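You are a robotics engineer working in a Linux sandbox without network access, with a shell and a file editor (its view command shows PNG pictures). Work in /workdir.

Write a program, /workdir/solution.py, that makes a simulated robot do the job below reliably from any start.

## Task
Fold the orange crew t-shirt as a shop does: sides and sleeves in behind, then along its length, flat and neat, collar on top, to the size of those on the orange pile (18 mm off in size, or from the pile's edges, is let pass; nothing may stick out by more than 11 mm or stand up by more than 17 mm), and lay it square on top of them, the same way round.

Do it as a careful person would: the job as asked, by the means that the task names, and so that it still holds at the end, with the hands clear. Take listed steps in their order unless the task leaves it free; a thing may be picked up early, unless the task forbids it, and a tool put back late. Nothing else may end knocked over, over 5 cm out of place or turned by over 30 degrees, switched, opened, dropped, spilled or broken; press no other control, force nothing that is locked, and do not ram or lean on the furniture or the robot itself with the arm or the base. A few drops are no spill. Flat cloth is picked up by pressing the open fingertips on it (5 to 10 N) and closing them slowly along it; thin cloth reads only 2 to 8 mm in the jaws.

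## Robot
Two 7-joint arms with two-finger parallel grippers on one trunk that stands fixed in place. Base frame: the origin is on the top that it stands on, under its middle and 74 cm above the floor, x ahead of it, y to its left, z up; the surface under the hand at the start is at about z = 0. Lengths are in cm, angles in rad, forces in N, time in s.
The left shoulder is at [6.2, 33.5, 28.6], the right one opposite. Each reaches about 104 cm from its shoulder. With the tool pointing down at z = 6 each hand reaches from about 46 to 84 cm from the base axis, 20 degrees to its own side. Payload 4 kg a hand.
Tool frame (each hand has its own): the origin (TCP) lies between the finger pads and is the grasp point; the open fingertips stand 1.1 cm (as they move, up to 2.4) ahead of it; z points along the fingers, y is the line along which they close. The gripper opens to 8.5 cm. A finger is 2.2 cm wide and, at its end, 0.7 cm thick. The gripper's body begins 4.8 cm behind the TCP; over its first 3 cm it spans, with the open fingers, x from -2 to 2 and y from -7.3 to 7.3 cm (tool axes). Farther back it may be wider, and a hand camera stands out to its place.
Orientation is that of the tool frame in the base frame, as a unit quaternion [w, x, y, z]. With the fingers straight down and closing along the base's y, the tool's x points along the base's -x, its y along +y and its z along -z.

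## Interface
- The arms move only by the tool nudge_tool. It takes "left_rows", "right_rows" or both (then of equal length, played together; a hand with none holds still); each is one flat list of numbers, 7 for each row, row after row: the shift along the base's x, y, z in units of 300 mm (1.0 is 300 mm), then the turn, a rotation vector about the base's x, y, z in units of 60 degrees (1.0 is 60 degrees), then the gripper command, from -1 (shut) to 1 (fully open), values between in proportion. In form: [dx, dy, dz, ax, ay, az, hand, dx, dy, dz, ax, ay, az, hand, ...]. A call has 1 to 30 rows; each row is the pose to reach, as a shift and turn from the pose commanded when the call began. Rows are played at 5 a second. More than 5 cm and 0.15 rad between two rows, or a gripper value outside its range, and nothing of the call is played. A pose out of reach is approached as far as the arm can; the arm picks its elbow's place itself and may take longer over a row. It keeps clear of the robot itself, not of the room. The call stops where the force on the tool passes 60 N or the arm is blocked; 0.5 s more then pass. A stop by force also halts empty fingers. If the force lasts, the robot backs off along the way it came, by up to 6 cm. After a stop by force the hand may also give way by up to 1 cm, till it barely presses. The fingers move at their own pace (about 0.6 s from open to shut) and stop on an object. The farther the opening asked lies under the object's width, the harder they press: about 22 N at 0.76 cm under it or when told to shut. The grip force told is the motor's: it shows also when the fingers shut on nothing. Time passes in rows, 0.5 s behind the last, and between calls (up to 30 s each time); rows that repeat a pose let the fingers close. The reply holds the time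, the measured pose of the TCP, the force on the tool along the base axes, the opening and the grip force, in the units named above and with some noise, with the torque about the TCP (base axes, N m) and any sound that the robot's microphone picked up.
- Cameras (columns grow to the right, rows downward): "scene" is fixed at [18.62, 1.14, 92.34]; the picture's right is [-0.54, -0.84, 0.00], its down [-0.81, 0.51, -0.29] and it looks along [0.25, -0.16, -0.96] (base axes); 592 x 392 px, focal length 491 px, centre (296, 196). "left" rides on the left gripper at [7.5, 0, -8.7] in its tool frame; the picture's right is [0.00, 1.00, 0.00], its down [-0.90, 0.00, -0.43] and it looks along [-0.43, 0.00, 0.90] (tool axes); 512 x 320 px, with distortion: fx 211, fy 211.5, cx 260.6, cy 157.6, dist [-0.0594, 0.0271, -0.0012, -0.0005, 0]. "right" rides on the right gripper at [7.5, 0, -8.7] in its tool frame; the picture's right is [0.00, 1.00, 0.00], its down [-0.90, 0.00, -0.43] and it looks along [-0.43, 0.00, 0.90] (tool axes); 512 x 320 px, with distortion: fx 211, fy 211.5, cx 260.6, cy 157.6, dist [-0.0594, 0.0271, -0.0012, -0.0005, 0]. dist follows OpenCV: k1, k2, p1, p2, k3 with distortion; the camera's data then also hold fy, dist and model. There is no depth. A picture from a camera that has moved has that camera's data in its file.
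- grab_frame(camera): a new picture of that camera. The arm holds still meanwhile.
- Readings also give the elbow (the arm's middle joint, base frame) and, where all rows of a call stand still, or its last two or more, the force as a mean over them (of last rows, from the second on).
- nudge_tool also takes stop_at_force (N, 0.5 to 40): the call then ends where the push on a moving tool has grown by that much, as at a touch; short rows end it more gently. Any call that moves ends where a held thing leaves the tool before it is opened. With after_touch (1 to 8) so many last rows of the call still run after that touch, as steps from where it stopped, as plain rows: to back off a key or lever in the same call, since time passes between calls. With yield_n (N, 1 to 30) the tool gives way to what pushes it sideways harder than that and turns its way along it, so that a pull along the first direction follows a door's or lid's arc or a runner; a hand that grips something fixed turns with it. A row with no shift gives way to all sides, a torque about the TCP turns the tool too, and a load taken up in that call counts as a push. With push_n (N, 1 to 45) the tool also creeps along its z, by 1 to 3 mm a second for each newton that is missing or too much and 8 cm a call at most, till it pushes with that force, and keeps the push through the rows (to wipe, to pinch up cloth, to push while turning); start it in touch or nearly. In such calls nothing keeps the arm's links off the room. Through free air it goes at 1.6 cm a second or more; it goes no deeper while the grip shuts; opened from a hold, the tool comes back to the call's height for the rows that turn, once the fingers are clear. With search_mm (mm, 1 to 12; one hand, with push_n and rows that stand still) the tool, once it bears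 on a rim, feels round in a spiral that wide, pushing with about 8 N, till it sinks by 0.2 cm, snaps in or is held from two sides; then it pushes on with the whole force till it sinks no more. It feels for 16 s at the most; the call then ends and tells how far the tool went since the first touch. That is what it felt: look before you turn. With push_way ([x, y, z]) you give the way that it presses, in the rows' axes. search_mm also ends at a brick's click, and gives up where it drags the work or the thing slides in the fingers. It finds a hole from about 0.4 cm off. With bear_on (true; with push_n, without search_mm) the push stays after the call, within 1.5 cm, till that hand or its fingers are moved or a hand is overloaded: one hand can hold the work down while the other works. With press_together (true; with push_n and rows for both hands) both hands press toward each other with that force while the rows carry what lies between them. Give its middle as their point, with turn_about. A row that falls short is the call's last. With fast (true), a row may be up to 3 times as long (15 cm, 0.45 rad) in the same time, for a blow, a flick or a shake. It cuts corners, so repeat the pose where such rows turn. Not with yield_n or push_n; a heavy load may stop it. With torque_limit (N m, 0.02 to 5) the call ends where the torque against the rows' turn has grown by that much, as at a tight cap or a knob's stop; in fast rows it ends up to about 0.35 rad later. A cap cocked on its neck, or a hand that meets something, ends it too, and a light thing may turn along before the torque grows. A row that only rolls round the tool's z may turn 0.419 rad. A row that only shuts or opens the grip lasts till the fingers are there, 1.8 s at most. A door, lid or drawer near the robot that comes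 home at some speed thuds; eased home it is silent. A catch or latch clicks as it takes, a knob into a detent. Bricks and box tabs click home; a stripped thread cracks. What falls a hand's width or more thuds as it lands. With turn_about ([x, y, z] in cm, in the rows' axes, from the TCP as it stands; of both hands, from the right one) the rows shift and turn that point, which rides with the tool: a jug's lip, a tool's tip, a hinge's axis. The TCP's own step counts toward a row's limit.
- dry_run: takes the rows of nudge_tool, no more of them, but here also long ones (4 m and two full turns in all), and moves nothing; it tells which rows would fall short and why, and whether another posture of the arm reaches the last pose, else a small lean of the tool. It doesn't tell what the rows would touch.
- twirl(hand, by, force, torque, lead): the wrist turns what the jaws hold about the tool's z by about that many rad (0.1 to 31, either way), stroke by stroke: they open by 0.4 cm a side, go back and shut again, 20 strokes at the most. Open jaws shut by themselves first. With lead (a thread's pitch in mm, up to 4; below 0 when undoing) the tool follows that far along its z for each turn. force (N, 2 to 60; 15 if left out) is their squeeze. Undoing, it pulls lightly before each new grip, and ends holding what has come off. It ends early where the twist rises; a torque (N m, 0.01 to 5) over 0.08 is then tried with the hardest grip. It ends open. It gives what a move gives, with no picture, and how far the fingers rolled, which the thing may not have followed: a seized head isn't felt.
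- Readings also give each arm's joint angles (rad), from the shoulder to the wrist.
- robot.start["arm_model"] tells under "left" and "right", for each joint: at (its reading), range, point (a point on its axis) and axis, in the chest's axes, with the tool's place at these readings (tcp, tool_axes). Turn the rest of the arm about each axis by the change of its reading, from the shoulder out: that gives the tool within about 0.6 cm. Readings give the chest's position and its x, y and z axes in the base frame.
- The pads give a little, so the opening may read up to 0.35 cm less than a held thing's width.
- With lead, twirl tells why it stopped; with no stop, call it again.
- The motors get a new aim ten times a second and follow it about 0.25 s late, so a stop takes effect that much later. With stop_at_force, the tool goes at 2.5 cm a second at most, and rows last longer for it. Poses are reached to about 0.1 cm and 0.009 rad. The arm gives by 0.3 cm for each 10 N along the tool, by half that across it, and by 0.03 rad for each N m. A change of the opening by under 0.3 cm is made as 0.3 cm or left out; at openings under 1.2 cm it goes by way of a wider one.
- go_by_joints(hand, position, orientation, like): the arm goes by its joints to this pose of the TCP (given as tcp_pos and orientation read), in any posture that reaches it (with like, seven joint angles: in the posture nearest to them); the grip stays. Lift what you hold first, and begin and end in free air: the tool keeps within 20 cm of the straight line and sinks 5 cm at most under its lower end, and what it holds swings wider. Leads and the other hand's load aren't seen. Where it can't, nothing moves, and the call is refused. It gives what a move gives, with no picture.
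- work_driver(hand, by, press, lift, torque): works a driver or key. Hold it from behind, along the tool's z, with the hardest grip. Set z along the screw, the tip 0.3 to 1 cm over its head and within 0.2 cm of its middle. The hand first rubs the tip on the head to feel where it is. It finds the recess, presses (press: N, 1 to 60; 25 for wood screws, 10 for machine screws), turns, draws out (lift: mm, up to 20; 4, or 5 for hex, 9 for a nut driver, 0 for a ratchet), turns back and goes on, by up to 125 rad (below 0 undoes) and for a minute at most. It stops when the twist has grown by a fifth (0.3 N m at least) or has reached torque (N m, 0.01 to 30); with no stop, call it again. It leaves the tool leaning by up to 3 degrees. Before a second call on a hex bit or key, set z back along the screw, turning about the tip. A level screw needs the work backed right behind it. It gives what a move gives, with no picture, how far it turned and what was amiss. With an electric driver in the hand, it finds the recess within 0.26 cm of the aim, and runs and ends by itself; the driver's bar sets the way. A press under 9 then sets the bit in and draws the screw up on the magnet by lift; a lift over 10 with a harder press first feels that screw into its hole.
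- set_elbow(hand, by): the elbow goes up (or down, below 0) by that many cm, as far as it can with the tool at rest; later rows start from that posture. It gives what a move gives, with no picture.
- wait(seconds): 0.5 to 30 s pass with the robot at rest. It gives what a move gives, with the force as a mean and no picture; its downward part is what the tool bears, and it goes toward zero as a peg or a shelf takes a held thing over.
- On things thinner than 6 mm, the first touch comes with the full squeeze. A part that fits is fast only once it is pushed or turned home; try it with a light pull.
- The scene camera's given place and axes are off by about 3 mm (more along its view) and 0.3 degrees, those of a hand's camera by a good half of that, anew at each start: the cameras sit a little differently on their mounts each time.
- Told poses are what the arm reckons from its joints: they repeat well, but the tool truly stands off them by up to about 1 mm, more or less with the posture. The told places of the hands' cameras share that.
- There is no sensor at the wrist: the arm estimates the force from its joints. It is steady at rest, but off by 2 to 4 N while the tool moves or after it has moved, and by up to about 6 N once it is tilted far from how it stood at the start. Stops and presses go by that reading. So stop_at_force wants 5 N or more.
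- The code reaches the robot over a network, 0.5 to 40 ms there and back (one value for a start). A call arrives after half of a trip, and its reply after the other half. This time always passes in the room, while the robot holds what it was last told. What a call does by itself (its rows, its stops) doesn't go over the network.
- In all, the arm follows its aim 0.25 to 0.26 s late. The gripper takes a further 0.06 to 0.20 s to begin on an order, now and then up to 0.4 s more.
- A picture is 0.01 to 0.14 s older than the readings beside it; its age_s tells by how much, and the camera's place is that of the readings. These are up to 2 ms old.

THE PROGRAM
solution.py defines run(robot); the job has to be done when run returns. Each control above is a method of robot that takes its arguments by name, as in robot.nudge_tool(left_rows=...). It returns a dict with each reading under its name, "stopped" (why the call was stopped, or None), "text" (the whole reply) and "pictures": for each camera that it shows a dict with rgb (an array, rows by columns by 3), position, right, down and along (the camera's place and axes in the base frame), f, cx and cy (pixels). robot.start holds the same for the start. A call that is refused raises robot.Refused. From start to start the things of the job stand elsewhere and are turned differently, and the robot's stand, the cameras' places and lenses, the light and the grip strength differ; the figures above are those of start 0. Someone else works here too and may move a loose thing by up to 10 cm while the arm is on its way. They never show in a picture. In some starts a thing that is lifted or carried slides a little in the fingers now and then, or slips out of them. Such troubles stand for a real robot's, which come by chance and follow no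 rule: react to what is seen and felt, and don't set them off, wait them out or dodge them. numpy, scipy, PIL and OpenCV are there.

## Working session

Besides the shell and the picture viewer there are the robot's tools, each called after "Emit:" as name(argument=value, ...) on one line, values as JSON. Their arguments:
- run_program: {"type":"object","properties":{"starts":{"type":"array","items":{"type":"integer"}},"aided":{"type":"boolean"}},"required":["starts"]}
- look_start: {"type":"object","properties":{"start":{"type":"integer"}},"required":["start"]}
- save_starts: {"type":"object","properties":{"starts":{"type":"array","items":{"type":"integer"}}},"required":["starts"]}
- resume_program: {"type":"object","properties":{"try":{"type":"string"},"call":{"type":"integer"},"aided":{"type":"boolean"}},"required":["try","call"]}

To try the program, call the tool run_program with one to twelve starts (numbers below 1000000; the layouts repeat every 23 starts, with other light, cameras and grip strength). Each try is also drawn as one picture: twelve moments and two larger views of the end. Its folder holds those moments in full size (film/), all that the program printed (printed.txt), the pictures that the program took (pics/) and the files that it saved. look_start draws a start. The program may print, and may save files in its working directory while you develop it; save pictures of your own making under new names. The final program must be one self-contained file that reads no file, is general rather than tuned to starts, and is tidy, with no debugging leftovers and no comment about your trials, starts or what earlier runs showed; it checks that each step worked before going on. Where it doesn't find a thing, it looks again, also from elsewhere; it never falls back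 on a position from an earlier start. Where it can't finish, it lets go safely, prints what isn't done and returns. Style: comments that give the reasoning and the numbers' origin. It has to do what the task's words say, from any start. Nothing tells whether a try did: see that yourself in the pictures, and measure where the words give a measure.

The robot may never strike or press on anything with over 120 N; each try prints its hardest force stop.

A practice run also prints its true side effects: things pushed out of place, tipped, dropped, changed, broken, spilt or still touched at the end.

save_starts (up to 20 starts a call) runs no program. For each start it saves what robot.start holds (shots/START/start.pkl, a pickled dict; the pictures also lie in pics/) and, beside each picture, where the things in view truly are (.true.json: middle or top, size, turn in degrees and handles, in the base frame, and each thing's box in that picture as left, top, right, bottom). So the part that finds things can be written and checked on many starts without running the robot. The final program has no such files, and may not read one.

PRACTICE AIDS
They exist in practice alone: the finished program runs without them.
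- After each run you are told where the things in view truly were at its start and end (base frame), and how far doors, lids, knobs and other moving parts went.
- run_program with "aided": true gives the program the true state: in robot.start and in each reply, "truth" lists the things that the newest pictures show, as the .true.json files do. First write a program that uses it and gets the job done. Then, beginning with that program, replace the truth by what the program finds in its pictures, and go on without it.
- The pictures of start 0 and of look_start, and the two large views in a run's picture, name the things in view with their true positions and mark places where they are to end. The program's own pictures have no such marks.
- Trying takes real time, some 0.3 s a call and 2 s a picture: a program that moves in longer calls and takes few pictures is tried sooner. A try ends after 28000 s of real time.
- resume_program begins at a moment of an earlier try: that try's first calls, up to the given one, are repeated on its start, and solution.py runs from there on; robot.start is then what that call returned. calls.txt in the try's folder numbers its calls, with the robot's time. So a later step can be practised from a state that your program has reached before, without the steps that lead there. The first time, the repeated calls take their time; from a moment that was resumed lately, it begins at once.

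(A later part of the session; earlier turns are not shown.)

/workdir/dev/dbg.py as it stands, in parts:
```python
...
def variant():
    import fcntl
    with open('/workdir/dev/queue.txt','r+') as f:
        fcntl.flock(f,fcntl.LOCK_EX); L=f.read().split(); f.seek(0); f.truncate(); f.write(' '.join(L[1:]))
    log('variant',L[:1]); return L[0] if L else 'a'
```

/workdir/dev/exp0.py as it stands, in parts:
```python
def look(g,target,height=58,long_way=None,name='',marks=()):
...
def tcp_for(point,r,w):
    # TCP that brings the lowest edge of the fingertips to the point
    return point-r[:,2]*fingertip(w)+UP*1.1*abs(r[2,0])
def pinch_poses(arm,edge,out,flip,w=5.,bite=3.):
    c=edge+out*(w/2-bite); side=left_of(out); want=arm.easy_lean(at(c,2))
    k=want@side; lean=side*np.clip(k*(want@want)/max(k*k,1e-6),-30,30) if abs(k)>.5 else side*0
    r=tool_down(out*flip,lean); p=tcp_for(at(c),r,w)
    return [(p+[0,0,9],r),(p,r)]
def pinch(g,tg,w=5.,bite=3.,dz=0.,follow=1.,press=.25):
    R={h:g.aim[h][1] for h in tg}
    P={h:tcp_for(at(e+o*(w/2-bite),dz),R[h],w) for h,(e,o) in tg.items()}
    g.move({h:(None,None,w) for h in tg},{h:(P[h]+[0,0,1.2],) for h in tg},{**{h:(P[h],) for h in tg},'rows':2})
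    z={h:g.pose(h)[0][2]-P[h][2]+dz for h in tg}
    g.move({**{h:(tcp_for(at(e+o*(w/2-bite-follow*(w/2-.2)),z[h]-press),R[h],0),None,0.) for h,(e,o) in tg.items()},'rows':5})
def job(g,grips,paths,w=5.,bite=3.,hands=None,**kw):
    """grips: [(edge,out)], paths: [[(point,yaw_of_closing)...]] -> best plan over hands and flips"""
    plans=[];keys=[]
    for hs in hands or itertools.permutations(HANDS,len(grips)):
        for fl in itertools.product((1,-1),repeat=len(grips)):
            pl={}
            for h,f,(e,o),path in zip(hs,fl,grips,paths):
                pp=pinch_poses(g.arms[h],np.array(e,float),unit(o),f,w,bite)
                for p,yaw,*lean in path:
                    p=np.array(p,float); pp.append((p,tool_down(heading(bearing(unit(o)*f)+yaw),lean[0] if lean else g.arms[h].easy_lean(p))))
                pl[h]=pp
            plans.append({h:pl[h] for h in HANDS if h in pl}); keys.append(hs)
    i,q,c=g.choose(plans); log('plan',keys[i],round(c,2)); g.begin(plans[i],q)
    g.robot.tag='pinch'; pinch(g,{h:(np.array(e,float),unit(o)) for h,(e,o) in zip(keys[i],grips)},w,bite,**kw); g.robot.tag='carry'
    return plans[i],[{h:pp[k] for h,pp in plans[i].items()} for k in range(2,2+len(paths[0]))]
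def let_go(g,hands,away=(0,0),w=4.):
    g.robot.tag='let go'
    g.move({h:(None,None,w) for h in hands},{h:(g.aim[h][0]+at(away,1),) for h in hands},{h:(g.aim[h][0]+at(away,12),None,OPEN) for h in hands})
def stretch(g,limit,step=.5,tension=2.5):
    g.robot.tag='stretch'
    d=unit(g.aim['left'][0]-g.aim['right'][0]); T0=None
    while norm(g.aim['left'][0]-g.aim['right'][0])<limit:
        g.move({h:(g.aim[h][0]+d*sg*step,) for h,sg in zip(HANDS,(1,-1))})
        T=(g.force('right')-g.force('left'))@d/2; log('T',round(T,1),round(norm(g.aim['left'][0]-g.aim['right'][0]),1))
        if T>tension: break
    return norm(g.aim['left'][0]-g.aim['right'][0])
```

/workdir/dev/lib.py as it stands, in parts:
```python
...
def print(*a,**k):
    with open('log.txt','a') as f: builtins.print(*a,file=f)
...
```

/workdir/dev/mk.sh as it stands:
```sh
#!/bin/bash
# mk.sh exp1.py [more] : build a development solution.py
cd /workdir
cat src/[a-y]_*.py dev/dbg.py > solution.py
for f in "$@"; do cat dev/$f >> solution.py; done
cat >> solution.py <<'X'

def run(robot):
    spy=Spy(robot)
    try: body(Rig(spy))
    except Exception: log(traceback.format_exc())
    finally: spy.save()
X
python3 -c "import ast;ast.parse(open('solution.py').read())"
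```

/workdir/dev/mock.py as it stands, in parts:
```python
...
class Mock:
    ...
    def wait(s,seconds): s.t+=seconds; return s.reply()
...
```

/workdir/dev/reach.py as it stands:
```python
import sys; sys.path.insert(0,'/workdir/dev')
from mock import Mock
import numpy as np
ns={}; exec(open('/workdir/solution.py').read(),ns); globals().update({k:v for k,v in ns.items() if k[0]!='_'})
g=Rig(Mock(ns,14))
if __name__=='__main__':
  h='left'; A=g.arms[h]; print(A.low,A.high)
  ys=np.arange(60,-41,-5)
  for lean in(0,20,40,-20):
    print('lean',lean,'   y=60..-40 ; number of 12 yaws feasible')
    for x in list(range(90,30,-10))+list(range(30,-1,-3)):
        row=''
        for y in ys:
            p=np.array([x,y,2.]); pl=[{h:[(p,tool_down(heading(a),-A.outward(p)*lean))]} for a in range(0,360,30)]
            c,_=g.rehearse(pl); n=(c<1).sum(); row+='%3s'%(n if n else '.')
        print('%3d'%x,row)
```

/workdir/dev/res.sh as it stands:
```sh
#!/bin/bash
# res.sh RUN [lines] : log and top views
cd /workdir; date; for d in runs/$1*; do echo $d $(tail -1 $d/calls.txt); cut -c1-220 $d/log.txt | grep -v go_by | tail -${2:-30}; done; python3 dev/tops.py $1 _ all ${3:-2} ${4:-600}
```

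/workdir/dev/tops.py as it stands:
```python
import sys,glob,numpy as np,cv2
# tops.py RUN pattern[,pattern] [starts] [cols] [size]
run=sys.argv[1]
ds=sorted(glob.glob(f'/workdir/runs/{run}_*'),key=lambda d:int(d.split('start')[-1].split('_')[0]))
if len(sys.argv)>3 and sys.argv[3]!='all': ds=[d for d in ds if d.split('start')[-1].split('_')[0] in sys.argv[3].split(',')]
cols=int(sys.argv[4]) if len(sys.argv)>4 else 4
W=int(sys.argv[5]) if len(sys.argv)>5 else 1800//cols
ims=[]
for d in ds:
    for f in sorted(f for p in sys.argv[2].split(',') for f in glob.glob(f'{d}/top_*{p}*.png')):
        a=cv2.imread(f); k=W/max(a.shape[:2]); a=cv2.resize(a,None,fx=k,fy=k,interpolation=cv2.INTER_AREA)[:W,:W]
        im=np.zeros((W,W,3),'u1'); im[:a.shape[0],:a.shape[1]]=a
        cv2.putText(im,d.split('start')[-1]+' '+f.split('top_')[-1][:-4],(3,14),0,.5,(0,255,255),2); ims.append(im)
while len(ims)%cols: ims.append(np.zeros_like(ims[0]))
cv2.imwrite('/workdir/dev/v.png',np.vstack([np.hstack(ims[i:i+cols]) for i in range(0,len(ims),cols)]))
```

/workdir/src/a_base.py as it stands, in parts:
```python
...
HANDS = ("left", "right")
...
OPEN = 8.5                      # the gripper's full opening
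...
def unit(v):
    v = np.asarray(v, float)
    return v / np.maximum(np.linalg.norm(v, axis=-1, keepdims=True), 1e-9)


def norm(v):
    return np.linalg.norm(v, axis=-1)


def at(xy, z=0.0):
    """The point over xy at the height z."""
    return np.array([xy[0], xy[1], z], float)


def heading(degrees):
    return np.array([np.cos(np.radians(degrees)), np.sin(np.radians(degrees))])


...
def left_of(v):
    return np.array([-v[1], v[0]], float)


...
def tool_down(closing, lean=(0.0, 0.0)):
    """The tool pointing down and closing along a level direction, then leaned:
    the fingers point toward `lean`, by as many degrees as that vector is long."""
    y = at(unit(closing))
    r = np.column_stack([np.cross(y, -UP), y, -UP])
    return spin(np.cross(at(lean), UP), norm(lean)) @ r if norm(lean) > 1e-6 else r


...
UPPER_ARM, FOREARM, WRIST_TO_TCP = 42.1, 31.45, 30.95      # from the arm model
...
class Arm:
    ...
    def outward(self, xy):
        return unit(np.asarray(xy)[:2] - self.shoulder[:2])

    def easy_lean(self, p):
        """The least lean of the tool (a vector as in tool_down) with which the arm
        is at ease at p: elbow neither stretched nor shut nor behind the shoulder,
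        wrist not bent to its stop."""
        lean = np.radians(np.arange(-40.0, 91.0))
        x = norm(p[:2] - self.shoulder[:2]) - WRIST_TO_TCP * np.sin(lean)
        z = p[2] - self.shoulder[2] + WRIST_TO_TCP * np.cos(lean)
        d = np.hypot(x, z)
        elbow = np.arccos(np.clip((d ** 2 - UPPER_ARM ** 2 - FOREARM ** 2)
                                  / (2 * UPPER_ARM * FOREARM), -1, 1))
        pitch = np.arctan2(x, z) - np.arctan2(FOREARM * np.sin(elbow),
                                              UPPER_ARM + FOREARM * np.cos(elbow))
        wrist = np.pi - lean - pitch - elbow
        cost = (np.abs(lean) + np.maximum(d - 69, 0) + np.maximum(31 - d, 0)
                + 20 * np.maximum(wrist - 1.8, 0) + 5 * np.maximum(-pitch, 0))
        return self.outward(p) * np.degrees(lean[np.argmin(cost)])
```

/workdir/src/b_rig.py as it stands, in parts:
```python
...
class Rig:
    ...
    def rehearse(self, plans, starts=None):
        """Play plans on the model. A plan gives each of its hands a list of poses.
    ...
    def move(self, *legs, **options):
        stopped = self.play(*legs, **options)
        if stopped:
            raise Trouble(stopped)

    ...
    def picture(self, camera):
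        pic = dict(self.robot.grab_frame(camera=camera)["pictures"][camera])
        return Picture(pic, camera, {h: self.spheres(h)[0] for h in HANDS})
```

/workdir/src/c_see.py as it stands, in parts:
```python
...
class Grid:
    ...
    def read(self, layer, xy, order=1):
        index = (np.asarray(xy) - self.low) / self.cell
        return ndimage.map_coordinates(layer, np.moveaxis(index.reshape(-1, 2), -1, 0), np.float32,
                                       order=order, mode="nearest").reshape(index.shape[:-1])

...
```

View /workdir/dev/v.png

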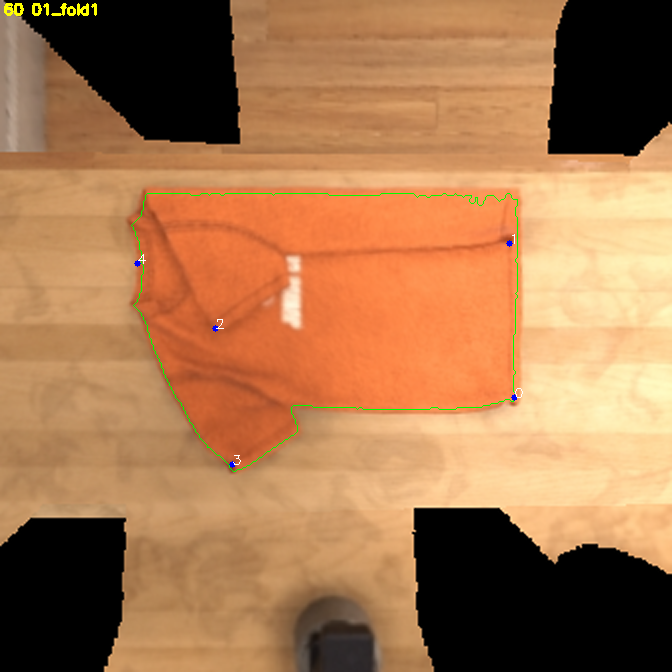

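```bash
cd /workdir; python3 - <<'E'
s=open('/workdir/dev/exp0.py').read()
s=s.replace("""    g.move({**{h:(tcp_for(at(e+o*(w/2-bite-follow*(w/2-.2)),z[h]-press),R[h],0),None,0.) for h,(e,o) in tg.items()},'rows':5})""",
"""    g.move({**{h:(tcp_for(at(e+o*(w/2-bite-follow*(w/2-.2))+left_of(o)*(0 if follow else .6),z[h]-press),R[h],0),None,0.) for h,(e,o) in tg.items()},'rows':5})""")
open('/workdir/dev/exp0.py','w').write(s)
E
cat > dev/exp2.py <<'E'
def body(g):
    v=variant()
    F=34.7
    def path(x,y,pull,lean):
        r=F-x+pull
        return [([x-pull,y,3.2],0),([F-r*.6,y,2.6+r*.6],0),([F,y,2.6+r*.85],0),([F+r*.6,y,3+r*.55],0,[lean/2,0]),([F+r-.7,y,3.0],0,[lean,0])]
    G=[(np.array([21.5,12.8]),heading(180)),(np.array([29.5,-20.4]),heading(180))]
    P=[path(24,12.8,1.5,-25),path(32,-20.4,.3,-25)]
    if v=='a':
        pl,legs=job(g,G,P,w=4.5,bite=2.5); g.move(*legs); let_go(g,HANDS,(4,0),3.)
    else:
        for k in(0,1):
            pl,legs=job(g,G[k:k+1],P[k:k+1],w=4.5,bite=2.5); g.move(*legs); let_go(g,list(pl),(4,0),3.)
            if k==0: look(g,[42,0],50,[0,1],'sleeve')
    look(g,[42,0],50,[0,1],'fold2')
    g.robot.wait(seconds=.5)
E
dev/mk.sh exp0.py exp2.py; echo a b > dev/queue.txt; python3 dev/mock.py | tail -3;python3 dev/mock.py | tail -3; echo a b > dev/queue.txt
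```

```text
#11 wait let go t=33.1 real=0 l:[42.4, 11.7, 40.9] F[0, 0, 0] o8.5 r:[36.2, -8.0, 40.1] F[0, 0, 0] o8.5
END real 1 sim 33.1

#20 wait let go t=45.3 real=0 l:[36.2, 8.0, 40.1] F[0, 0, 0] o8.5 r:[40.9, -14.7, 40.9] F[0, 0, 0] o8.5
END real 1 sim 45.3
```

Emit:
resume_program(try="013_start60", call=79, aided=true)

```text
start 60: the program ran to its end; ended at 231 s after 11 calls; force stops 0; side effects: none; picture: runs/014_start60/film.png
truly, at the start (base frame, cm): orange crew t-shirt middle [39.8, 39.5, 3.0], its own corners (two of the hem, then the upper outer ends) [[47.7, 38.4, 0.2], [40.6, 42.5, 0.5], [40.0, 48.2, 0.1], [46.3, 31.3, 0.1]], the middle of its top edge [29.7, 40.8, 0.9], 18% lying open; folded orange t-shirt middle [35.8, 67.7, 3.1], turned 107.0 degrees; folded orange t-shirt middle [34.8, 66.4, 1.0], turned 105.0 degrees
truly, at the end (base frame, cm): orange crew t-shirt middle [46.2, 2.4, 0.8], its own corners (two of the hem, then the upper outer ends) [[38.0, -22.3, 1.9], [49.2, -21.7, 1.7], [41.1, 14.9, 1.4], [47.7, 12.4, 2.4]], the middle of its top edge [49.0, 24.5, 0.2], 54% lying open
```

Emit:
resume_program(try="013_start60", call=79, aided=true)

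```text
start 60: the program ran to its end; ended at 226 s after 6 calls; force stops 0; side effects: none; picture: runs/015_start60/film.png
truly, at the start (base frame, cm): orange crew t-shirt middle [39.8, 39.5, 3.0], its own corners (two of the hem, then the upper outer ends) [[47.7, 38.4, 0.2], [40.6, 42.5, 0.5], [40.0, 48.2, 0.1], [46.3, 31.3, 0.1]], the middle of its top edge [29.7, 40.8, 0.9], 18% lying open; folded orange t-shirt middle [35.8, 67.7, 3.1], turned 107.0 degrees; folded orange t-shirt middle [34.8, 66.4, 1.0], turned 105.0 degrees
truly, at the end (base frame, cm): orange crew t-shirt middle [45.7, 2.6, 0.7], its own corners (two of the hem, then the upper outer ends) [[32.0, -21.8, 2.7], [49.3, -21.7, 1.7], [41.6, 15.1, 1.3], [47.6, 11.8, 1.9]], the middle of its top edge [49.1, 24.7, 0.2], 58% lying open
```

```bash
cd /workdir; dev/res.sh '01[45]' 30 3 600; ls -l --time-style=full-iso runs/01[45]*/{solution.py,pics.pkl}
```

```text
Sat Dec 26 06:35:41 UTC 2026
runs/014_start60 90 230.7 s wait
variant ['a']
plan ('left', 'right') 0.0
#3 nudge pinch t=214.4 real=5 l:[21.8, 12.3, 2.5] F[-0.4, 2.0, 5.3] o4.51 r:[29.7, -19.8, 2.6] F[0.5, 1.9, 6.8] o4.56 
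#4 nudge pinch t=215.9 real=9 l:[23.7, 12.2, 2.8] F[-2.0, 1.9, 9.2] o0.36 r:[31.7, -19.7, 2.8] F[-2.0, 0.6, 7.7] o0.27 
#5 nudge carry t=218.5 real=17 l:[46.3, 12.8, 3.1] F[-0.9, 1.3, 4.1] o0.32 r:[37.0, -20.4, 3.1] F[2.0, 3.4, 5.0] o0.27 
#6 nudge let go t=220.2 real=9 l:[50.2, 12.8, 15.0] F[-0.4, 1.8, 0.5] o8.53 r:[41.0, -20.4, 15.0] F[1.4, 1.1, -0.8] o8.53 
#9 pic[0] left let go [[38.0, -22.3, 1.9], [49.2, -21.7, 1.7], [41.1, 14.9, 1.4], [47.7, 12.4, 2.4]] [49.0, 24.5, 0.2] 0.54 3.7
#10 pic[1] right let go [[38.0, -22.3, 1.9], [49.2, -21.7, 1.7], [41.1, 14.9, 1.4], [47.7, 12.4, 2.4]] [49.0, 24.5, 0.2] 0.54 3.7
#11 wait let go t=230.7 real=1 l:[42.5, 11.8, 40.9] F[0.3, 0.1, -1.6] o8.53 r:[36.2, -8.0, 40.0] F[1.6, 0.7, 0.5] o8.53 
END real 59 sim 230.7
runs/015_start60 85 225.9 s nudge_tool
variant ['b']
plan ('right',) 0.0
#3 nudge pinch t=214.2 real=4 r:[21.8, 12.8, 2.4] F[0.7, 0.1, 6.7] o4.56 
#4 nudge pinch t=215.7 real=7 r:[23.7, 12.9, 2.6] F[-1.5, 1.6, 6.9] o0.32 
#5 nudge carry t=218.2 real=10 r:[46.2, 12.8, 3.0] F[0.6, 0.7, 2.9] o0.32 
#6 nudge let go t=225.9 real=17 r:[50.0, 12.6, 10.0] F[1.4, 0.7, 0.8] o6.72 
Traceback (most recent call last):
  File "solution.py", line 688, in run
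    try: body(Rig(spy))
         ~~~~^^^^^^^^^^
  File "solution.py", line 681, in body
    pl,legs=job(g,G[k:k+1],P[k:k+1],w=4.5,bite=2.5); g.move(*legs); let_go(g,list(pl),(4,0),3.)
                                                                    ~~~~~~^^^^^^^^^^^^^^^^^^^^^
  File "solution.py", line 660, in let_go
    g.move({h:(None,None,w) for h in hands},{h:(g.aim[h][0]+at(away,1),) for h in hands},{h:(g.aim[h][0]+at(away,12),None,OPEN) for h in hands})
    ~~~~~~^^^^^^^^^^^^^^^^^^^^^^^^^^^^^^^^^^^^^^^^^^^^^^^^^^^^^^^^^^^^^^^^^^^^^^^^^^^^^^^^^^^^^^^^^^^^^^^^^^^^^^^^^^^^^^^^^^^^^^^^^^^^^^^^^^^^^^
  File "solution.py", line 363, in move
    raise Trouble(stopped)
<run_path>.Trouble: the pose was not reached

END real 50 sim 225.9
-rw-r--r-- 1 agent agent 985233 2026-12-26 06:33:50.225473880 +0000 runs/014_start60/pics.pkl
-rw-r--r-- 1 agent agent  34120 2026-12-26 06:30:10.136024859 +0000 runs/014_start60/solution.py
-rw-r--r-- 1 agent agent      5 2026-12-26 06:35:16.117017251 +0000 runs/015_start60/pics.pkl
-rw-r--r-- 1 agent agent  34120 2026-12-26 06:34:24.158988906 +0000 runs/015_start60/solution.py
```

View /workdir/dev/v.png

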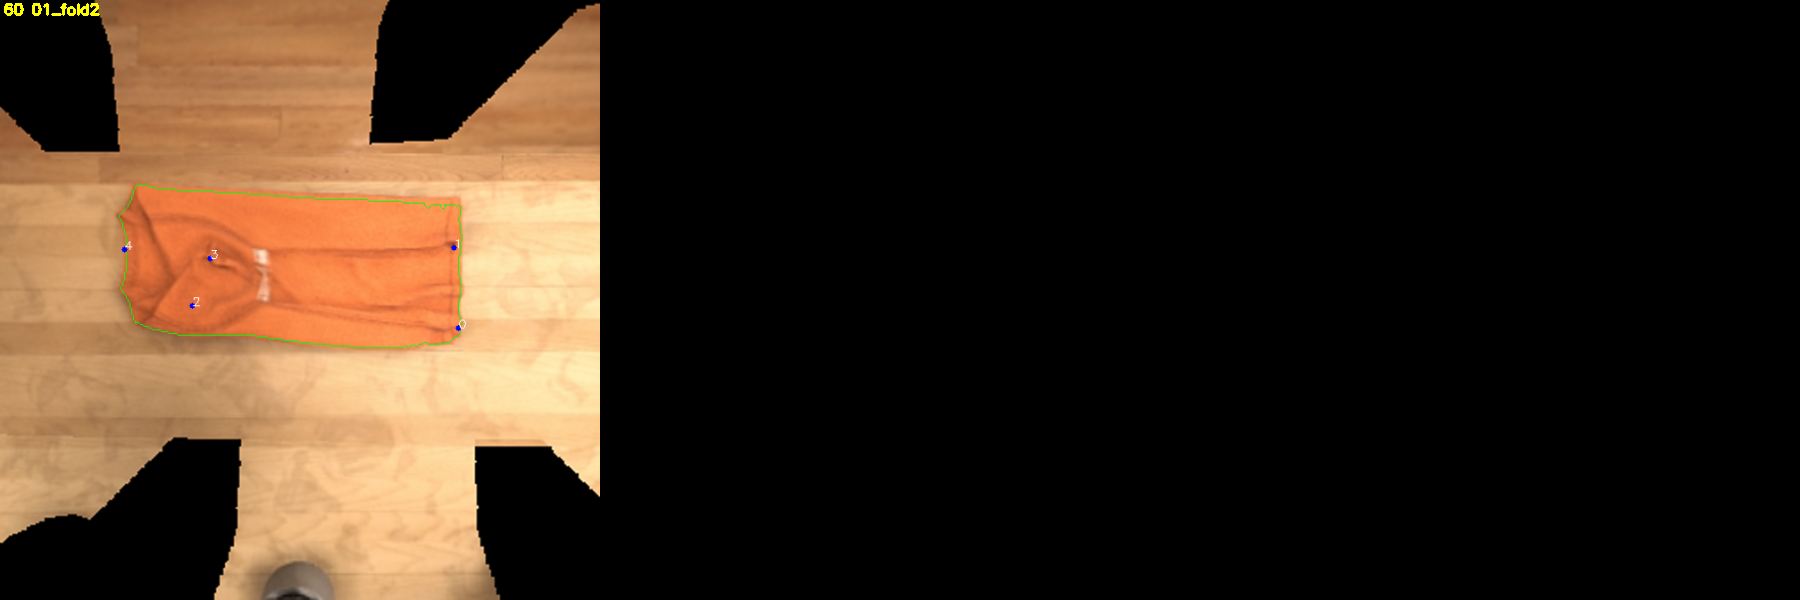

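```bash
cd /workdir; python3 - <<'E'
s=open('/workdir/dev/exp0.py').read()
s=s.replace("def pinch_poses(arm,edge,out,flip,w=5.,bite=3.):","def pinch_poses(arm,edge,out,flip,w=5.,bite=3.,splay=None):")
s=s.replace("    r=tool_down(out*flip,lean);","    if splay is not None: lean=np.array(splay,float)\n    r=tool_down(out*flip,lean);")
s=s.replace("for h,f,(e,o),path in zip(hs,fl,grips,paths):","for h,f,(e,o,*sp),path in zip(hs,fl,grips,paths):").replace("unit(o),f,w,bite)","unit(o),f,w,bite,*sp)")
s=s.replace("for h,(e,o) in zip(keys[i],grips)","for h,(e,o,*sp) in zip(keys[i],grips)")
s=s.replace("g.move({h:(None,None,w) for h in hands},{h:(g.aim[h][0]+at(away,1),) for h in hands},{h:(g.aim[h][0]+at(away,12),None,OPEN) for h in hands})",
"g.move({**{h:(g.aim[h][0]+at(np.array(away)*.2,.3),None,w) for h in hands},'rows':3},{h:(g.aim[h][0]+at(away,1.5),) for h in hands},{h:(g.aim[h][0]+at(away,8),None,w) for h in hands});g.move({h:(g.aim[h][0]+[0,0,2],None,OPEN) for h in hands})")
open('/workdir/dev/exp0.py','w').write(s)
E
cat > dev/exp2.py <<'E'
def body(g):
    v=variant()
    if v[0]=='e':
        s=1; y0=24.2; y1=-23.; xs0=[55.2,41.6]; xs1=[52.8,39.2]
    else:
        s=-1; y0=-22.2; y1=23.5; xs0=[54,38.5]; xs1=[56,40.5]
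    H=float(v[2:] or 8)
    def path(x0,x1,sp):
        a,b=y0-3*s,y1+3*s; sp=np.array(sp,float)
        P=lambda f,z,l:([x0+(x1-x0)*f,a+(b-a)*f,z],0,sp+[0,l*s])
        return [P(.03,5,0),P(.2,2.4+H*.8,0),P(.5,2.4+H,10),P(.8,2.4+H*.7,20),P(1,4.3,25)]
    if v[1]=='2':
        sp=[[-8,0],[8,0]]
        G=[(np.array([x,y0]),np.array([0,s]),p) for x,p in zip(xs0,sp)]; P=[path(a,b,p) for a,b,p in zip(xs0,xs1,sp)]
    else:
        G=[(np.array([np.mean(xs0),y0]),np.array([0,s]))]; P=[path(np.mean(xs0),np.mean(xs1),[0,0])]
    pl,legs=job(g,G,P,w=5,bite=3); g.move(*legs[:3]); g.picture('scene'); g.move(*legs[3:]); let_go(g,list(pl),(0,-4*s),3.)
    look(g,[47,-11*s],36,None,v)
    g.robot.wait(seconds=.5)
E
dev/mk.sh exp0.py exp2.py; Q="e28 c212 c112 e18"; echo $Q > dev/queue.txt; for i in $Q; do python3 dev/mock.py | grep -E 'plan|Trouble|END'; done; echo $Q > dev/queue.txt
```

```text
    i,q,c=g.choose(plans); log('plan',keys[i],round(c,2)); g.begin(plans[i],q)
    raise Trouble("no posture reaches")
Trouble: no posture reaches
END real 0 sim 0.0
    i,q,c=g.choose(plans); log('plan',keys[i],round(c,2)); g.begin(plans[i],q)
    raise Trouble("no posture reaches")
Trouble: no posture reaches
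END real 0 sim 0.0
END real 1 sim 29.7
END real 1 sim 29.7
```

```bash
cd /workdir; echo e18 c112 > dev/queue.txt; python3 - <<'E'
import sys; sys.path.insert(0,'/workdir/dev')
from reach import *
for hs in itertools.permutations(HANDS):
  for sp in(8,16,24):
    print(hs,sp,end=' ')
    for y in(24,12,0,-12,-24):
        pls=[{h:[(np.array([x,y,3.]),tool_down([0,f],[k*sp,0]))] for h,x,f,k in zip(hs,(54,40),fl,(-1,1))} for fl in itertools.product((1,-1),repeat=2)]
        pls=[{h:p[h] for h in HANDS} for p in pls]
        print(g.rehearse(pls)[0].min().round(2),end=' ')
    print()
E
```

```text
('left', 'right') 8 0.0 0.0 0.01 0.01 32.83 
('left', 'right') 16 0.16 0.0 0.0 0.0 45.59 
('left', 'right') 24 0.45 0.01 0.0 16.06 68.21 
('right', 'left') 8 33.12 0.01 0.01 0.0 0.0 
('right', 'left') 16 45.21 0.0 0.0 0.0 0.16 
('right', 'left') 24 68.34 16.19 0.0 0.01 0.45 
```

Emit:
resume_program(try="014_start60", call=90, aided=true)

```text
start 60: the program ran to its end; ended at 261 s after 14 calls; force stops 0; side effects: none; picture: runs/016_start60/film.png
truly, at the start (base frame, cm): orange crew t-shirt middle [39.8, 39.5, 3.0], its own corners (two of the hem, then the upper outer ends) [[47.7, 38.4, 0.2], [40.6, 42.5, 0.5], [40.0, 48.2, 0.1], [46.3, 31.3, 0.1]], the middle of its top edge [29.7, 40.8, 0.9], 18% lying open; folded orange t-shirt middle [35.8, 67.7, 3.1], turned 107.0 degrees; folded orange t-shirt middle [34.8, 66.4, 1.0], turned 105.0 degrees
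truly, at the end (base frame, cm): orange crew t-shirt middle [45.4, -8.5, 1.5], its own corners (two of the hem, then the upper outer ends) [[36.6, -23.2, 2.0], [49.5, -22.9, 1.7], [40.3, -6.8, 2.2], [45.8, -3.6, 1.4]], the middle of its top edge [46.3, -17.2, 2.4], 31% lying open
```

Emit:
resume_program(try="014_start60", call=90, aided=true)

```text
start 60: the program ran to its end; ended at 262 s after 14 calls; force stops 0; side effects: none; picture: runs/017_start60/film.png
truly, at the start (base frame, cm): orange crew t-shirt middle [39.8, 39.5, 3.0], its own corners (two of the hem, then the upper outer ends) [[47.7, 38.4, 0.2], [40.6, 42.5, 0.5], [40.0, 48.2, 0.1], [46.3, 31.3, 0.1]], the middle of its top edge [29.7, 40.8, 0.9], 18% lying open; folded orange t-shirt middle [35.8, 67.7, 3.1], turned 107.0 degrees; folded orange t-shirt middle [34.8, 66.4, 1.0], turned 105.0 degrees
truly, at the end (base frame, cm): orange crew t-shirt middle [47.0, 11.2, 1.4], its own corners (two of the hem, then the upper outer ends) [[48.3, 11.8, 4.8], [51.8, 21.1, 2.1], [40.9, 15.3, 1.3], [47.4, 13.5, 1.7]], the middle of its top edge [49.0, 24.7, 0.2], 28% lying open
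```

```bash
cd /workdir; dev/res.sh '01[67]' 30 2 672
```

```text
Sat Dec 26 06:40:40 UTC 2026
runs/016_start60 104 260.8 s wait
variant ['e18']
plan ('right',) 0.0
#3 nudge pinch t=245.2 real=3 r:[48.2, 23.6, 2.3] F[1.0, 2.3, 2.9] o5.04 
#4 nudge pinch t=246.7 real=6 r:[48.2, 21.5, 2.7] F[0.6, 2.9, 4.8] o0.27 
#5 nudge carry t=248.4 real=9 r:[47.2, 0.5, 10.5] F[1.2, 1.6, 0.3] o0.27 
#6 pic[0] scene carry [[37.8, -22.2, 2.0], [49.2, -21.7, 1.7], [40.2, 7.1, 3.2], [46.7, 8.3, 1.8]] [47.7, 0.9, 8.0] 0.39 9.5
#7 nudge carry t=250.1 real=10 r:[46.1, -20.1, 4.3] F[-0.5, 1.7, 1.2] o0.27 
#8 nudge let go t=252.6 real=7 r:[46.0, -24.0, 12.3] F[1.5, 1.3, 0.2] o3.0 
#9 nudge let go t=253.8 real=1 r:[46.0, -24.0, 14.2] F[-0.3, 2.1, 1.3] o8.53 
#12 pic[1] left let go [[36.6, -23.2, 2.0], [49.5, -22.9, 1.7], [40.3, -6.8, 2.2], [45.8, -3.6, 1.4]] [46.3, -17.2, 2.4] 0.31 5.0
#13 pic[2] right let go [[36.6, -23.2, 2.0], [49.5, -22.9, 1.7], [40.3, -6.8, 2.2], [45.8, -3.6, 1.4]] [46.3, -17.2, 2.4] 0.31 5.0
#14 wait let go t=260.8 real=1 l:[45.2, 2.4, 26.0] F[0.3, 2.1, -0.8] o8.53 r:[43.2, -23.3, 26.0] F[1.3, 1.0, -0.8] o8.53 
END real 51 sim 260.8
runs/017_start60 104 262.1 s wait
variant ['c112']
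plan ('left',) 0.0
#3 nudge pinch t=247.3 real=4 l:[46.4, -21.8, 2.3] F[1.6, 2.4, 1.7] o5.04 
#4 nudge pinch t=248.8 real=7 l:[46.3, -19.6, 2.6] F[0.5, 0.4, 2.4] o0.4 
#5 nudge carry t=250.7 real=9 l:[47.2, 0.6, 14.4] F[0.2, 0.2, -1.3] o0.4 
#6 pic[0] scene carry [[47.4, -5.9, 5.0], [50.7, 0.6, 14.2], [41.0, 14.9, 1.4], [47.7, 12.4, 2.4]] [49.0, 24.5, 0.2] 0.36 14.5
#7 nudge carry t=252.5 real=10 l:[48.3, 20.5, 4.3] F[0.2, 1.6, 0.8] o0.4 
#8 nudge let go t=254.3 real=8 l:[48.3, 24.5, 12.2] F[-0.6, 2.7, -0.4] o3.0 
#9 nudge let go t=255.6 real=1 l:[48.3, 24.5, 14.3] F[0.5, 1.7, -1.1] o8.53 
#12 pic[1] left let go [[48.3, 11.8, 4.8], [51.8, 21.1, 2.1], [40.9, 15.3, 1.3], [47.4, 13.5, 1.7]] [49.0, 24.7, 0.2] 0.28 5.4
#13 pic[2] right let go [[48.3, 11.8, 4.8], [51.8, 21.1, 2.1], [40.9, 15.3, 1.3], [47.4, 13.5, 1.7]] [49.0, 24.7, 0.2] 0.28 5.4
#14 wait let go t=262.1 real=1 l:[43.3, 23.3, 26.1] F[-0.8, 1.9, -1.2] o8.53 r:[45.1, -2.5, 26.1] F[1.5, 0.6, 0.3] o8.53 
END real 52 sim 262.1
```

View /workdir/dev/v.png

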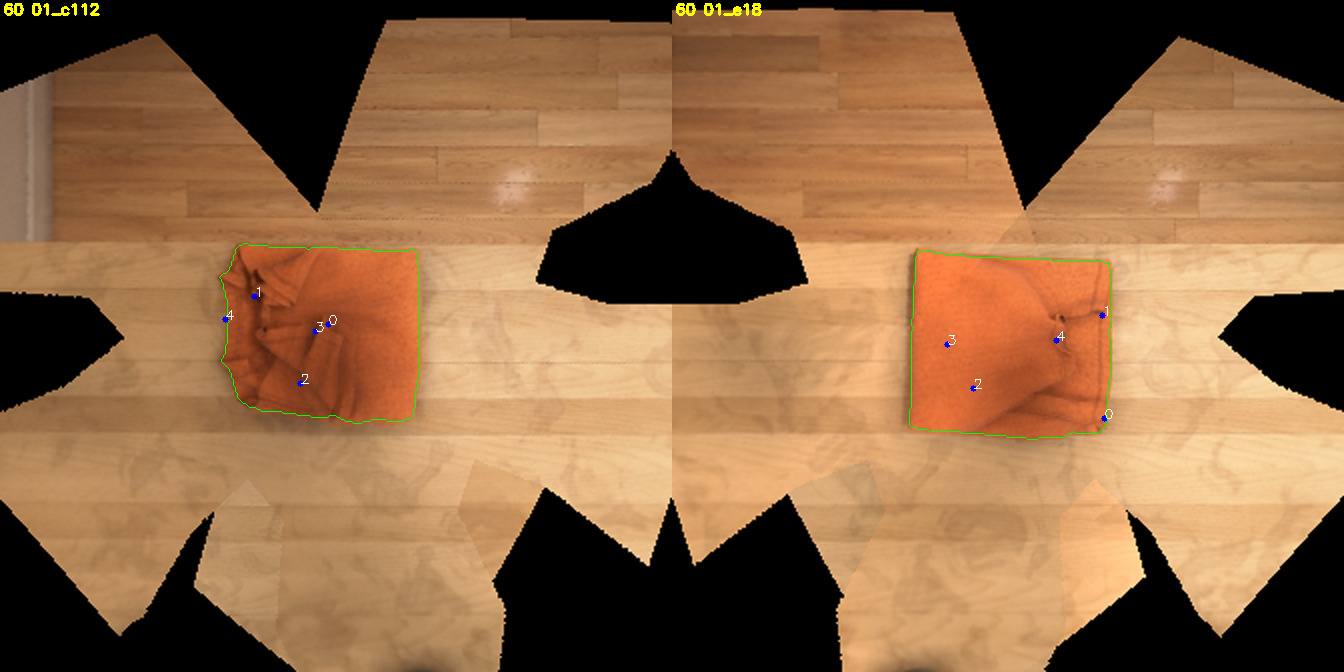

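```bash
cd /workdir; python3 - <<'E'
s=open('/workdir/src/a_base.py').read()
a=s.index('    def easy_lean')
s=s[:a]+'''    def easy_lean(self, p, wish=(0.0, 0.0), way=None):
        """The lean of the tool (a vector as in tool_down) nearest to `wish` with which
        the arm is at ease at p: elbow neither stretched nor shut nor behind the
        shoulder, wrist not bent to its stop. With `way` it leans along that only."""
        change = np.arange(-40.0, 91.0, 2.0) if way is None else np.arange(-32.0, 33.0, 2.0)
        leans = wish + change[:, None] * (self.outward(p) if way is None else way)
        size = np.radians(norm(leans))
        pointing = np.c_[unit(leans) * np.sin(size)[:, None], -np.cos(size)]
        line = p - WRIST_TO_TCP * pointing - self.shoulder
        d = norm(line)
        elbow = np.arccos(np.clip((d ** 2 - UPPER_ARM ** 2 - FOREARM ** 2)
                                  / (2 * UPPER_ARM * FOREARM), -1, 1))
        out = unit(line[:, :2])
        pitch = np.arctan2((line[:, :2] * self.outward(p)).sum(1), line[:, 2]) - np.arctan2(
            FOREARM * np.sin(elbow), UPPER_ARM + FOREARM * np.cos(elbow))
        forearm = np.c_[out * np.sin(pitch + elbow)[:, None], np.cos(pitch + elbow)]
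        wrist = np.arccos(np.clip((forearm * pointing).sum(1), -1, 1))
        cost = (np.radians(np.abs(change)) + np.maximum(d - 70, 0) + np.maximum(31 - d, 0)
                + 20 * np.maximum(wrist - 1.8, 0) + 5 * np.maximum(-pitch, 0))
        return leans[np.argmin(cost)]
'''
open('/workdir/src/a_base.py','w').write(s)
s=open('/workdir/dev/exp0.py').read()
a=s.index("    c=edge+out*(w/2-bite); side"); b=s.index("    r=tool_down(out*flip,lean);")
s=s[:a]+"    c=edge+out*(w/2-bite); lean=arm.easy_lean(at(c,2),np.zeros(2) if splay is None else np.array(splay,float),left_of(out))\n"+s[b:]
s=s.replace("lean[0] if lean else g.arms[h].easy_lean(p)","g.arms[h].easy_lean(p,*[np.array(l,float) for l in lean])")
open('/workdir/dev/exp0.py','w').write(s)
E
sed -i 's/sp=\[\[-8,0\],\[8,0\]\]/sp=[[-4,0],[12,0]]/; s/P(.5,2.4+H,10),P(.8,2.4+H\*.7,20),P(1,4.3,25)/P(.5,2.4+H,0),P(.8,2.4+H*.7,0),P(1,4.3,0)/' dev/exp2.py
dev/mk.sh exp0.py exp2.py; Q="e28 c212"; echo $Q > dev/queue.txt; for i in $Q; do python3 dev/mock.py | grep -E 'carry|Trouble|END'; done; echo $Q > dev/queue.txt
```

```text
    raise Trouble(stopped)
Trouble: the pose was not reached
END real 0 sim 20.7
    raise Trouble(stopped)
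Trouble: the pose was not reached
END real 0 sim 19.3
```

```bash
cd /workdir; echo e28 > dev/queue.txt; python3 dev/mock.py >/dev/null; cut -c1-200 /tmp/mock_start0/log.txt | head -20
```

```text
variant ['e28']
plan ('left', 'right') 0.06
#1 go_by  t=7.3 real=0 l:[55.3, 23.7, 11.2] F[0, 0, 0] o8.5 
#2 go_by  t=12.1 real=0 r:[41.2, 23.7, 11.3] F[0, 0, 0] o8.5 
#3 nudge pinch t=13.6 real=0 l:[55.3, 23.7, 2.2] F[0, 0, 0] o5.0 r:[41.2, 23.7, 2.3] F[0, 0, 0] o5.0 
#4 nudge pinch t=15.1 real=0 l:[55.4, 21.4, 2.2] F[0, 0, 0] o0.4 r:[41.1, 21.4, 2.3] F[0, 0, 0] o0.4 
#5 nudge carry t=16.8 real=0 l:[54.0, 0.6, 10.4] F[0, 0, 0] o0.4 r:[40.4, 0.6, 10.4] F[0, 0, 0] o0.4 
#6 pic[0] scene carry [[50.2, -3.7, 0.2], [43.5, 1.1, 0.5], [43.5, 6.8, 0.1], [48.0, -10.6, 0.1]] [32.5, 0.6, 0.9] 0.18 8.8
#7 nudge carry t=18.3 real=0 l:[52.8, -20.0, 4.3] F[0, 0, 0] o0.4 r:[39.2, -20.0, 4.3] F[0, 0, 0] o0.4 
#8 nudge let go t=20.0 real=0 l:[52.8, -24.0, 12.3] F[0, 0, 0] o3.0 r:[39.2, -24.0, 12.3] F[0, 0, 0] o3.0 
#9 nudge let go t=20.7 real=0 l:[50.9, -22.8, 11.9] F[0, 0, 0] o8.5 r:[39.2, -24.0, 14.3] F[0, 0, 0] o8.5 
Traceback (most recent call last):
  File "solution.py", line 694, in run
    try: body(Rig(spy))
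         ~~~~^^^^^^^^^^
  File "solution.py", line 688, in body
    pl,legs=job(g,G,P,w=5,bite=3); g.move(*legs[:3]); g.picture('scene'); g.move(*legs[3:]); let_go(g,list(pl),(0,-4*s),3.)
                                                                                             ~~~~~~^^^^^^^^^^^^^^^^^^^^^^^^
  File "solution.py", line 663, in let_go
    g.move({**{h:(g.aim[h][0]+at(np.array(away)*.2,.3),None,w) for h in hands},'rows':3},{h:(g.aim[h][0]+at(away,1.5),) for h in hands},{h:(g.aim[h][0]+at(away,8),None,w) for h in hands});g.move({h:(g
```

```bash
cd /workdir; python3 - <<'E'
s=open('/workdir/dev/exp0.py').read()
a=s.index('def let_go'); b=s.index('def stretch')
s=s[:a]+'''def lean_of(r):
    return unit(r[:2,2])*np.degrees(np.arccos(np.clip(-r[2,2],-1,1)))
def relean(g,h,p,r):
    l0=lean_of(r); l1=g.arms[h].easy_lean(p,l0); e=np.array([1.,0])
    return p,tool_down(e,l1)@tool_down(e,l0).T@r
def let_go(g,hands,away=(0,0),w=4.):
    g.robot.tag='let go'
    to=lambda h,d,w:(*relean(g,h,g.aim[h][0]+d,g.aim[h][1]),w)
    g.move({**{h:to(h,at(np.array(away)*.2,.3),w) for h in hands},'rows':3},{h:to(h,at(away,1.5),w) for h in hands},{h:to(h,at(away,7),w) for h in hands},{h:to(h,at(away,11),OPEN) for h in hands})
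'''+s[b:]
open('/workdir/dev/exp0.py','w').write(s)
E
dev/mk.sh exp0.py exp2.py; Q="e28 c212"; echo $Q > dev/queue.txt; for i in $Q; do python3 dev/mock.py | grep -E 'Trouble|END'; done; echo $Q > dev/queue.txt
```

```text
END real 1 sim 31.4
END real 1 sim 29.9
```

Emit:
resume_program(try="014_start60", call=90, aided=true)

```text
start 60: the program ran to its end; ended at 273 s after 14 calls; force stops 0; side effects: none; picture: runs/018_start60/film.png
truly, at the start (base frame, cm): orange crew t-shirt middle [39.8, 39.5, 3.0], its own corners (two of the hem, then the upper outer ends) [[47.7, 38.4, 0.2], [40.6, 42.5, 0.5], [40.0, 48.2, 0.1], [46.3, 31.3, 0.1]], the middle of its top edge [29.7, 40.8, 0.9], 18% lying open; folded orange t-shirt middle [35.8, 67.7, 3.1], turned 107.0 degrees; folded orange t-shirt middle [34.8, 66.4, 1.0], turned 105.0 degrees
truly, at the end (base frame, cm): orange crew t-shirt middle [44.8, -12.2, 1.2], its own corners (two of the hem, then the upper outer ends) [[36.2, -24.9, 1.9], [49.2, -24.5, 1.7], [39.0, -14.1, 1.9], [44.5, -10.5, 1.2]], the middle of its top edge [46.9, -22.1, 0.7], 30% lying open
```

Emit:
resume_program(try="014_start60", call=90, aided=true)

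```text
start 60: the program ran to its end; ended at 260 s after 14 calls; force stops 0; side effects: none; picture: runs/019_start60/film.png
truly, at the start (base frame, cm): orange crew t-shirt middle [39.8, 39.5, 3.0], its own corners (two of the hem, then the upper outer ends) [[47.7, 38.4, 0.2], [40.6, 42.5, 0.5], [40.0, 48.2, 0.1], [46.3, 31.3, 0.1]], the middle of its top edge [29.7, 40.8, 0.9], 18% lying open; folded orange t-shirt middle [35.8, 67.7, 3.1], turned 107.0 degrees; folded orange t-shirt middle [34.8, 66.4, 1.0], turned 105.0 degrees
truly, at the end (base frame, cm): orange crew t-shirt middle [47.0, 13.1, 1.3], its own corners (two of the hem, then the upper outer ends) [[39.9, 24.7, 2.1], [51.7, 23.4, 2.2], [41.0, 16.8, 0.9], [48.1, 14.4, 2.5]], the middle of its top edge [48.9, 25.9, 0.2], 28% lying open
```

```bash
cd /workdir; dev/res.sh '01[89]' 9 2 672
```

```text
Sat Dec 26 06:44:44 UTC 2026
runs/018_start60 104 273.3 s wait
#4 nudge pinch t=252.4 real=10 l:[55.5, 21.5, 2.8] F[-1.4, 3.8, 8.5] o0.36 r:[41.2, 21.6, 2.8] F[2.4, 2.9, 3.8] o0.32 
#5 nudge carry t=254.9 real=16 l:[54.0, 0.7, 10.5] F[0.2, 1.3, -0.4] o0.32 r:[40.4, 0.7, 10.5] F[0.1, 1.3, -0.5] o0.32 
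#6 pic[0] scene carry [[37.4, -22.0, 1.9], [49.3, -21.6, 1.7], [40.0, 3.1, 3.0], [45.8, 4.5, 1.8]] [48.1, 2.0, 8.6] 0.38 10.1
#7 nudge carry t=256.6 real=11 l:[52.7, -19.9, 4.3] F[-1.8, 1.5, -0.5] o0.36 r:[39.2, -20.0, 4.3] F[1.7, 3.5, -0.3] o0.32 
#8 nudge let go t=259.8 real=12 l:[52.8, -24.0, 15.3] F[1.0, 2.0, -0.4] o8.53 r:[39.2, -24.0, 15.3] F[0.5, 1.2, 2.2] o8.53 
#12 pic[1] left let go [[36.2, -24.9, 1.9], [49.2, -24.5, 1.7], [39.0, -14.1, 1.9], [44.5, -10.5, 1.2]] [46.9, -22.1, 0.7] 0.3 4.5
#13 pic[2] right let go [[36.2, -24.9, 1.9], [49.2, -24.5, 1.7], [39.0, -14.1, 1.9], [44.5, -10.5, 1.2]] [46.9, -22.1, 0.7] 0.3 4.5
#14 wait let go t=273.3 real=1 l:[41.5, -4.9, 26.1] F[0.3, 1.6, -2.0] o8.53 r:[45.9, -24.7, 26.0] F[-0.3, 0.6, 0.0] o8.53 
END real 75 sim 273.3
runs/019_start60 104 259.5 s wait
#4 nudge pinch t=240.0 real=9 l:[38.1, -19.5, 3.0] F[0.4, 0.1, 4.3] o0.4 r:[54.3, -19.5, 2.8] F[1.8, 0.4, 7.4] o0.4 
#5 nudge carry t=241.9 real=10 l:[39.5, 0.7, 14.4] F[0.7, 0.4, 0.1] o0.4 r:[55.0, 0.7, 14.4] F[1.2, 0.3, -0.8] o0.4 
#6 pic[0] scene carry [[38.7, 0.7, 13.5], [50.8, -0.2, 13.9], [41.0, 14.9, 1.4], [47.7, 12.3, 2.4]] [49.0, 24.5, 0.2] 0.36 14.6
#7 nudge carry t=243.7 real=9 l:[40.5, 20.6, 4.3] F[0.1, 0.6, 0.6] o0.4 r:[56.0, 20.5, 4.3] F[0.1, 0.5, 1.6] o0.4 
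#8 nudge let go t=246.1 real=8 l:[40.5, 24.5, 15.3] F[-0.2, 0.9, -2.0] o8.53 r:[56.0, 24.5, 15.3] F[0.5, 2.3, 0.9] o8.53 
#12 pic[1] left let go [[39.9, 24.7, 2.1], [51.7, 23.4, 2.2], [41.0, 16.8, 0.9], [48.1, 14.4, 2.5]] [48.9, 25.9, 0.2] 0.28 4.4
#13 pic[2] right let go [[39.9, 24.7, 2.1], [51.7, 23.4, 2.2], [41.0, 16.8, 0.9], [48.1, 14.4, 2.5]] [48.9, 25.9, 0.2] 0.28 4.4
#14 wait let go t=259.5 real=1 l:[45.9, 24.7, 26.0] F[0.2, 0.6, -1.2] o8.53 r:[41.5, 4.8, 26.0] F[0.5, 0.5, 1.0] o8.53 
END real 55 sim 259.5
```

View /workdir/dev/v.png

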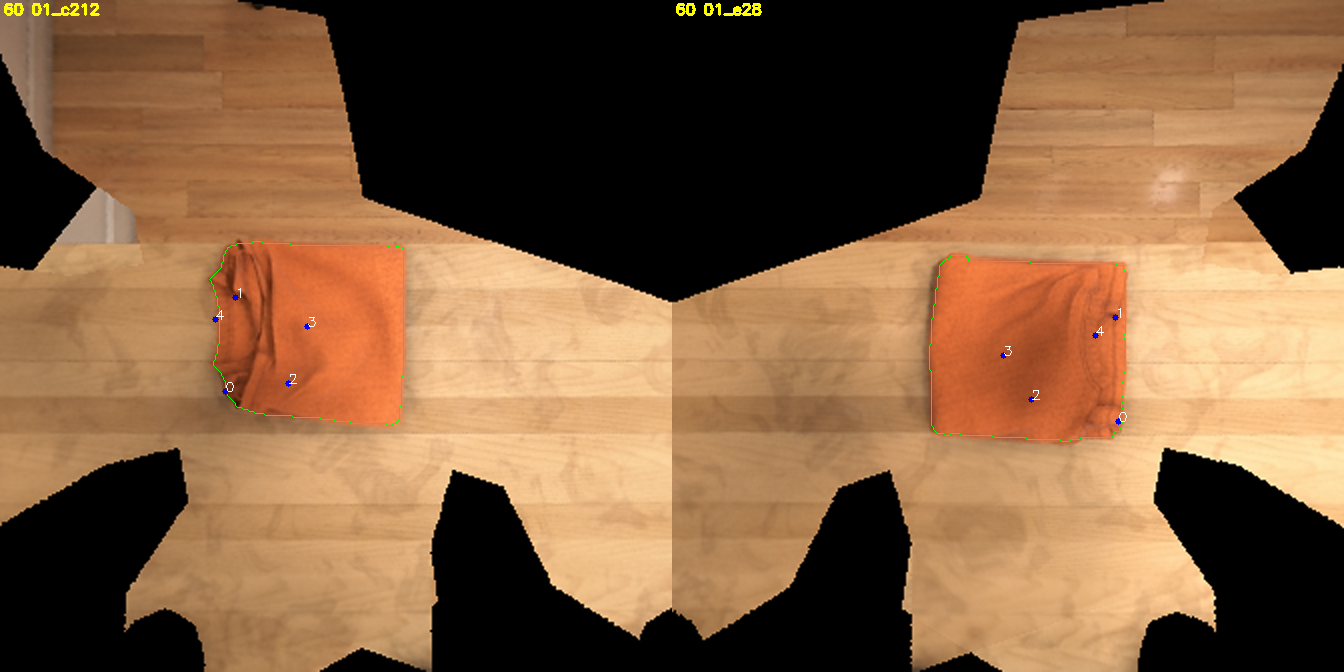

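```bash
cd /workdir; python3 - <<'E'
import pickle,cv2,numpy as np
P=pickle.load(open('runs/018_start60/pics.pkl','rb'))
a=[cv2.resize(p['rgb'],(900,562),interpolation=cv2.INTER_CUBIC) for t,c,p in P]
f=cv2.imread('runs/018_start60/film.png')[600:,:,::-1]
cv2.imwrite('dev/v.png',np.vstack([np.hstack(a[1:3]),cv2.resize(f,(1800,562))])[:,:,::-1])
E
```

```text
(no output)
```

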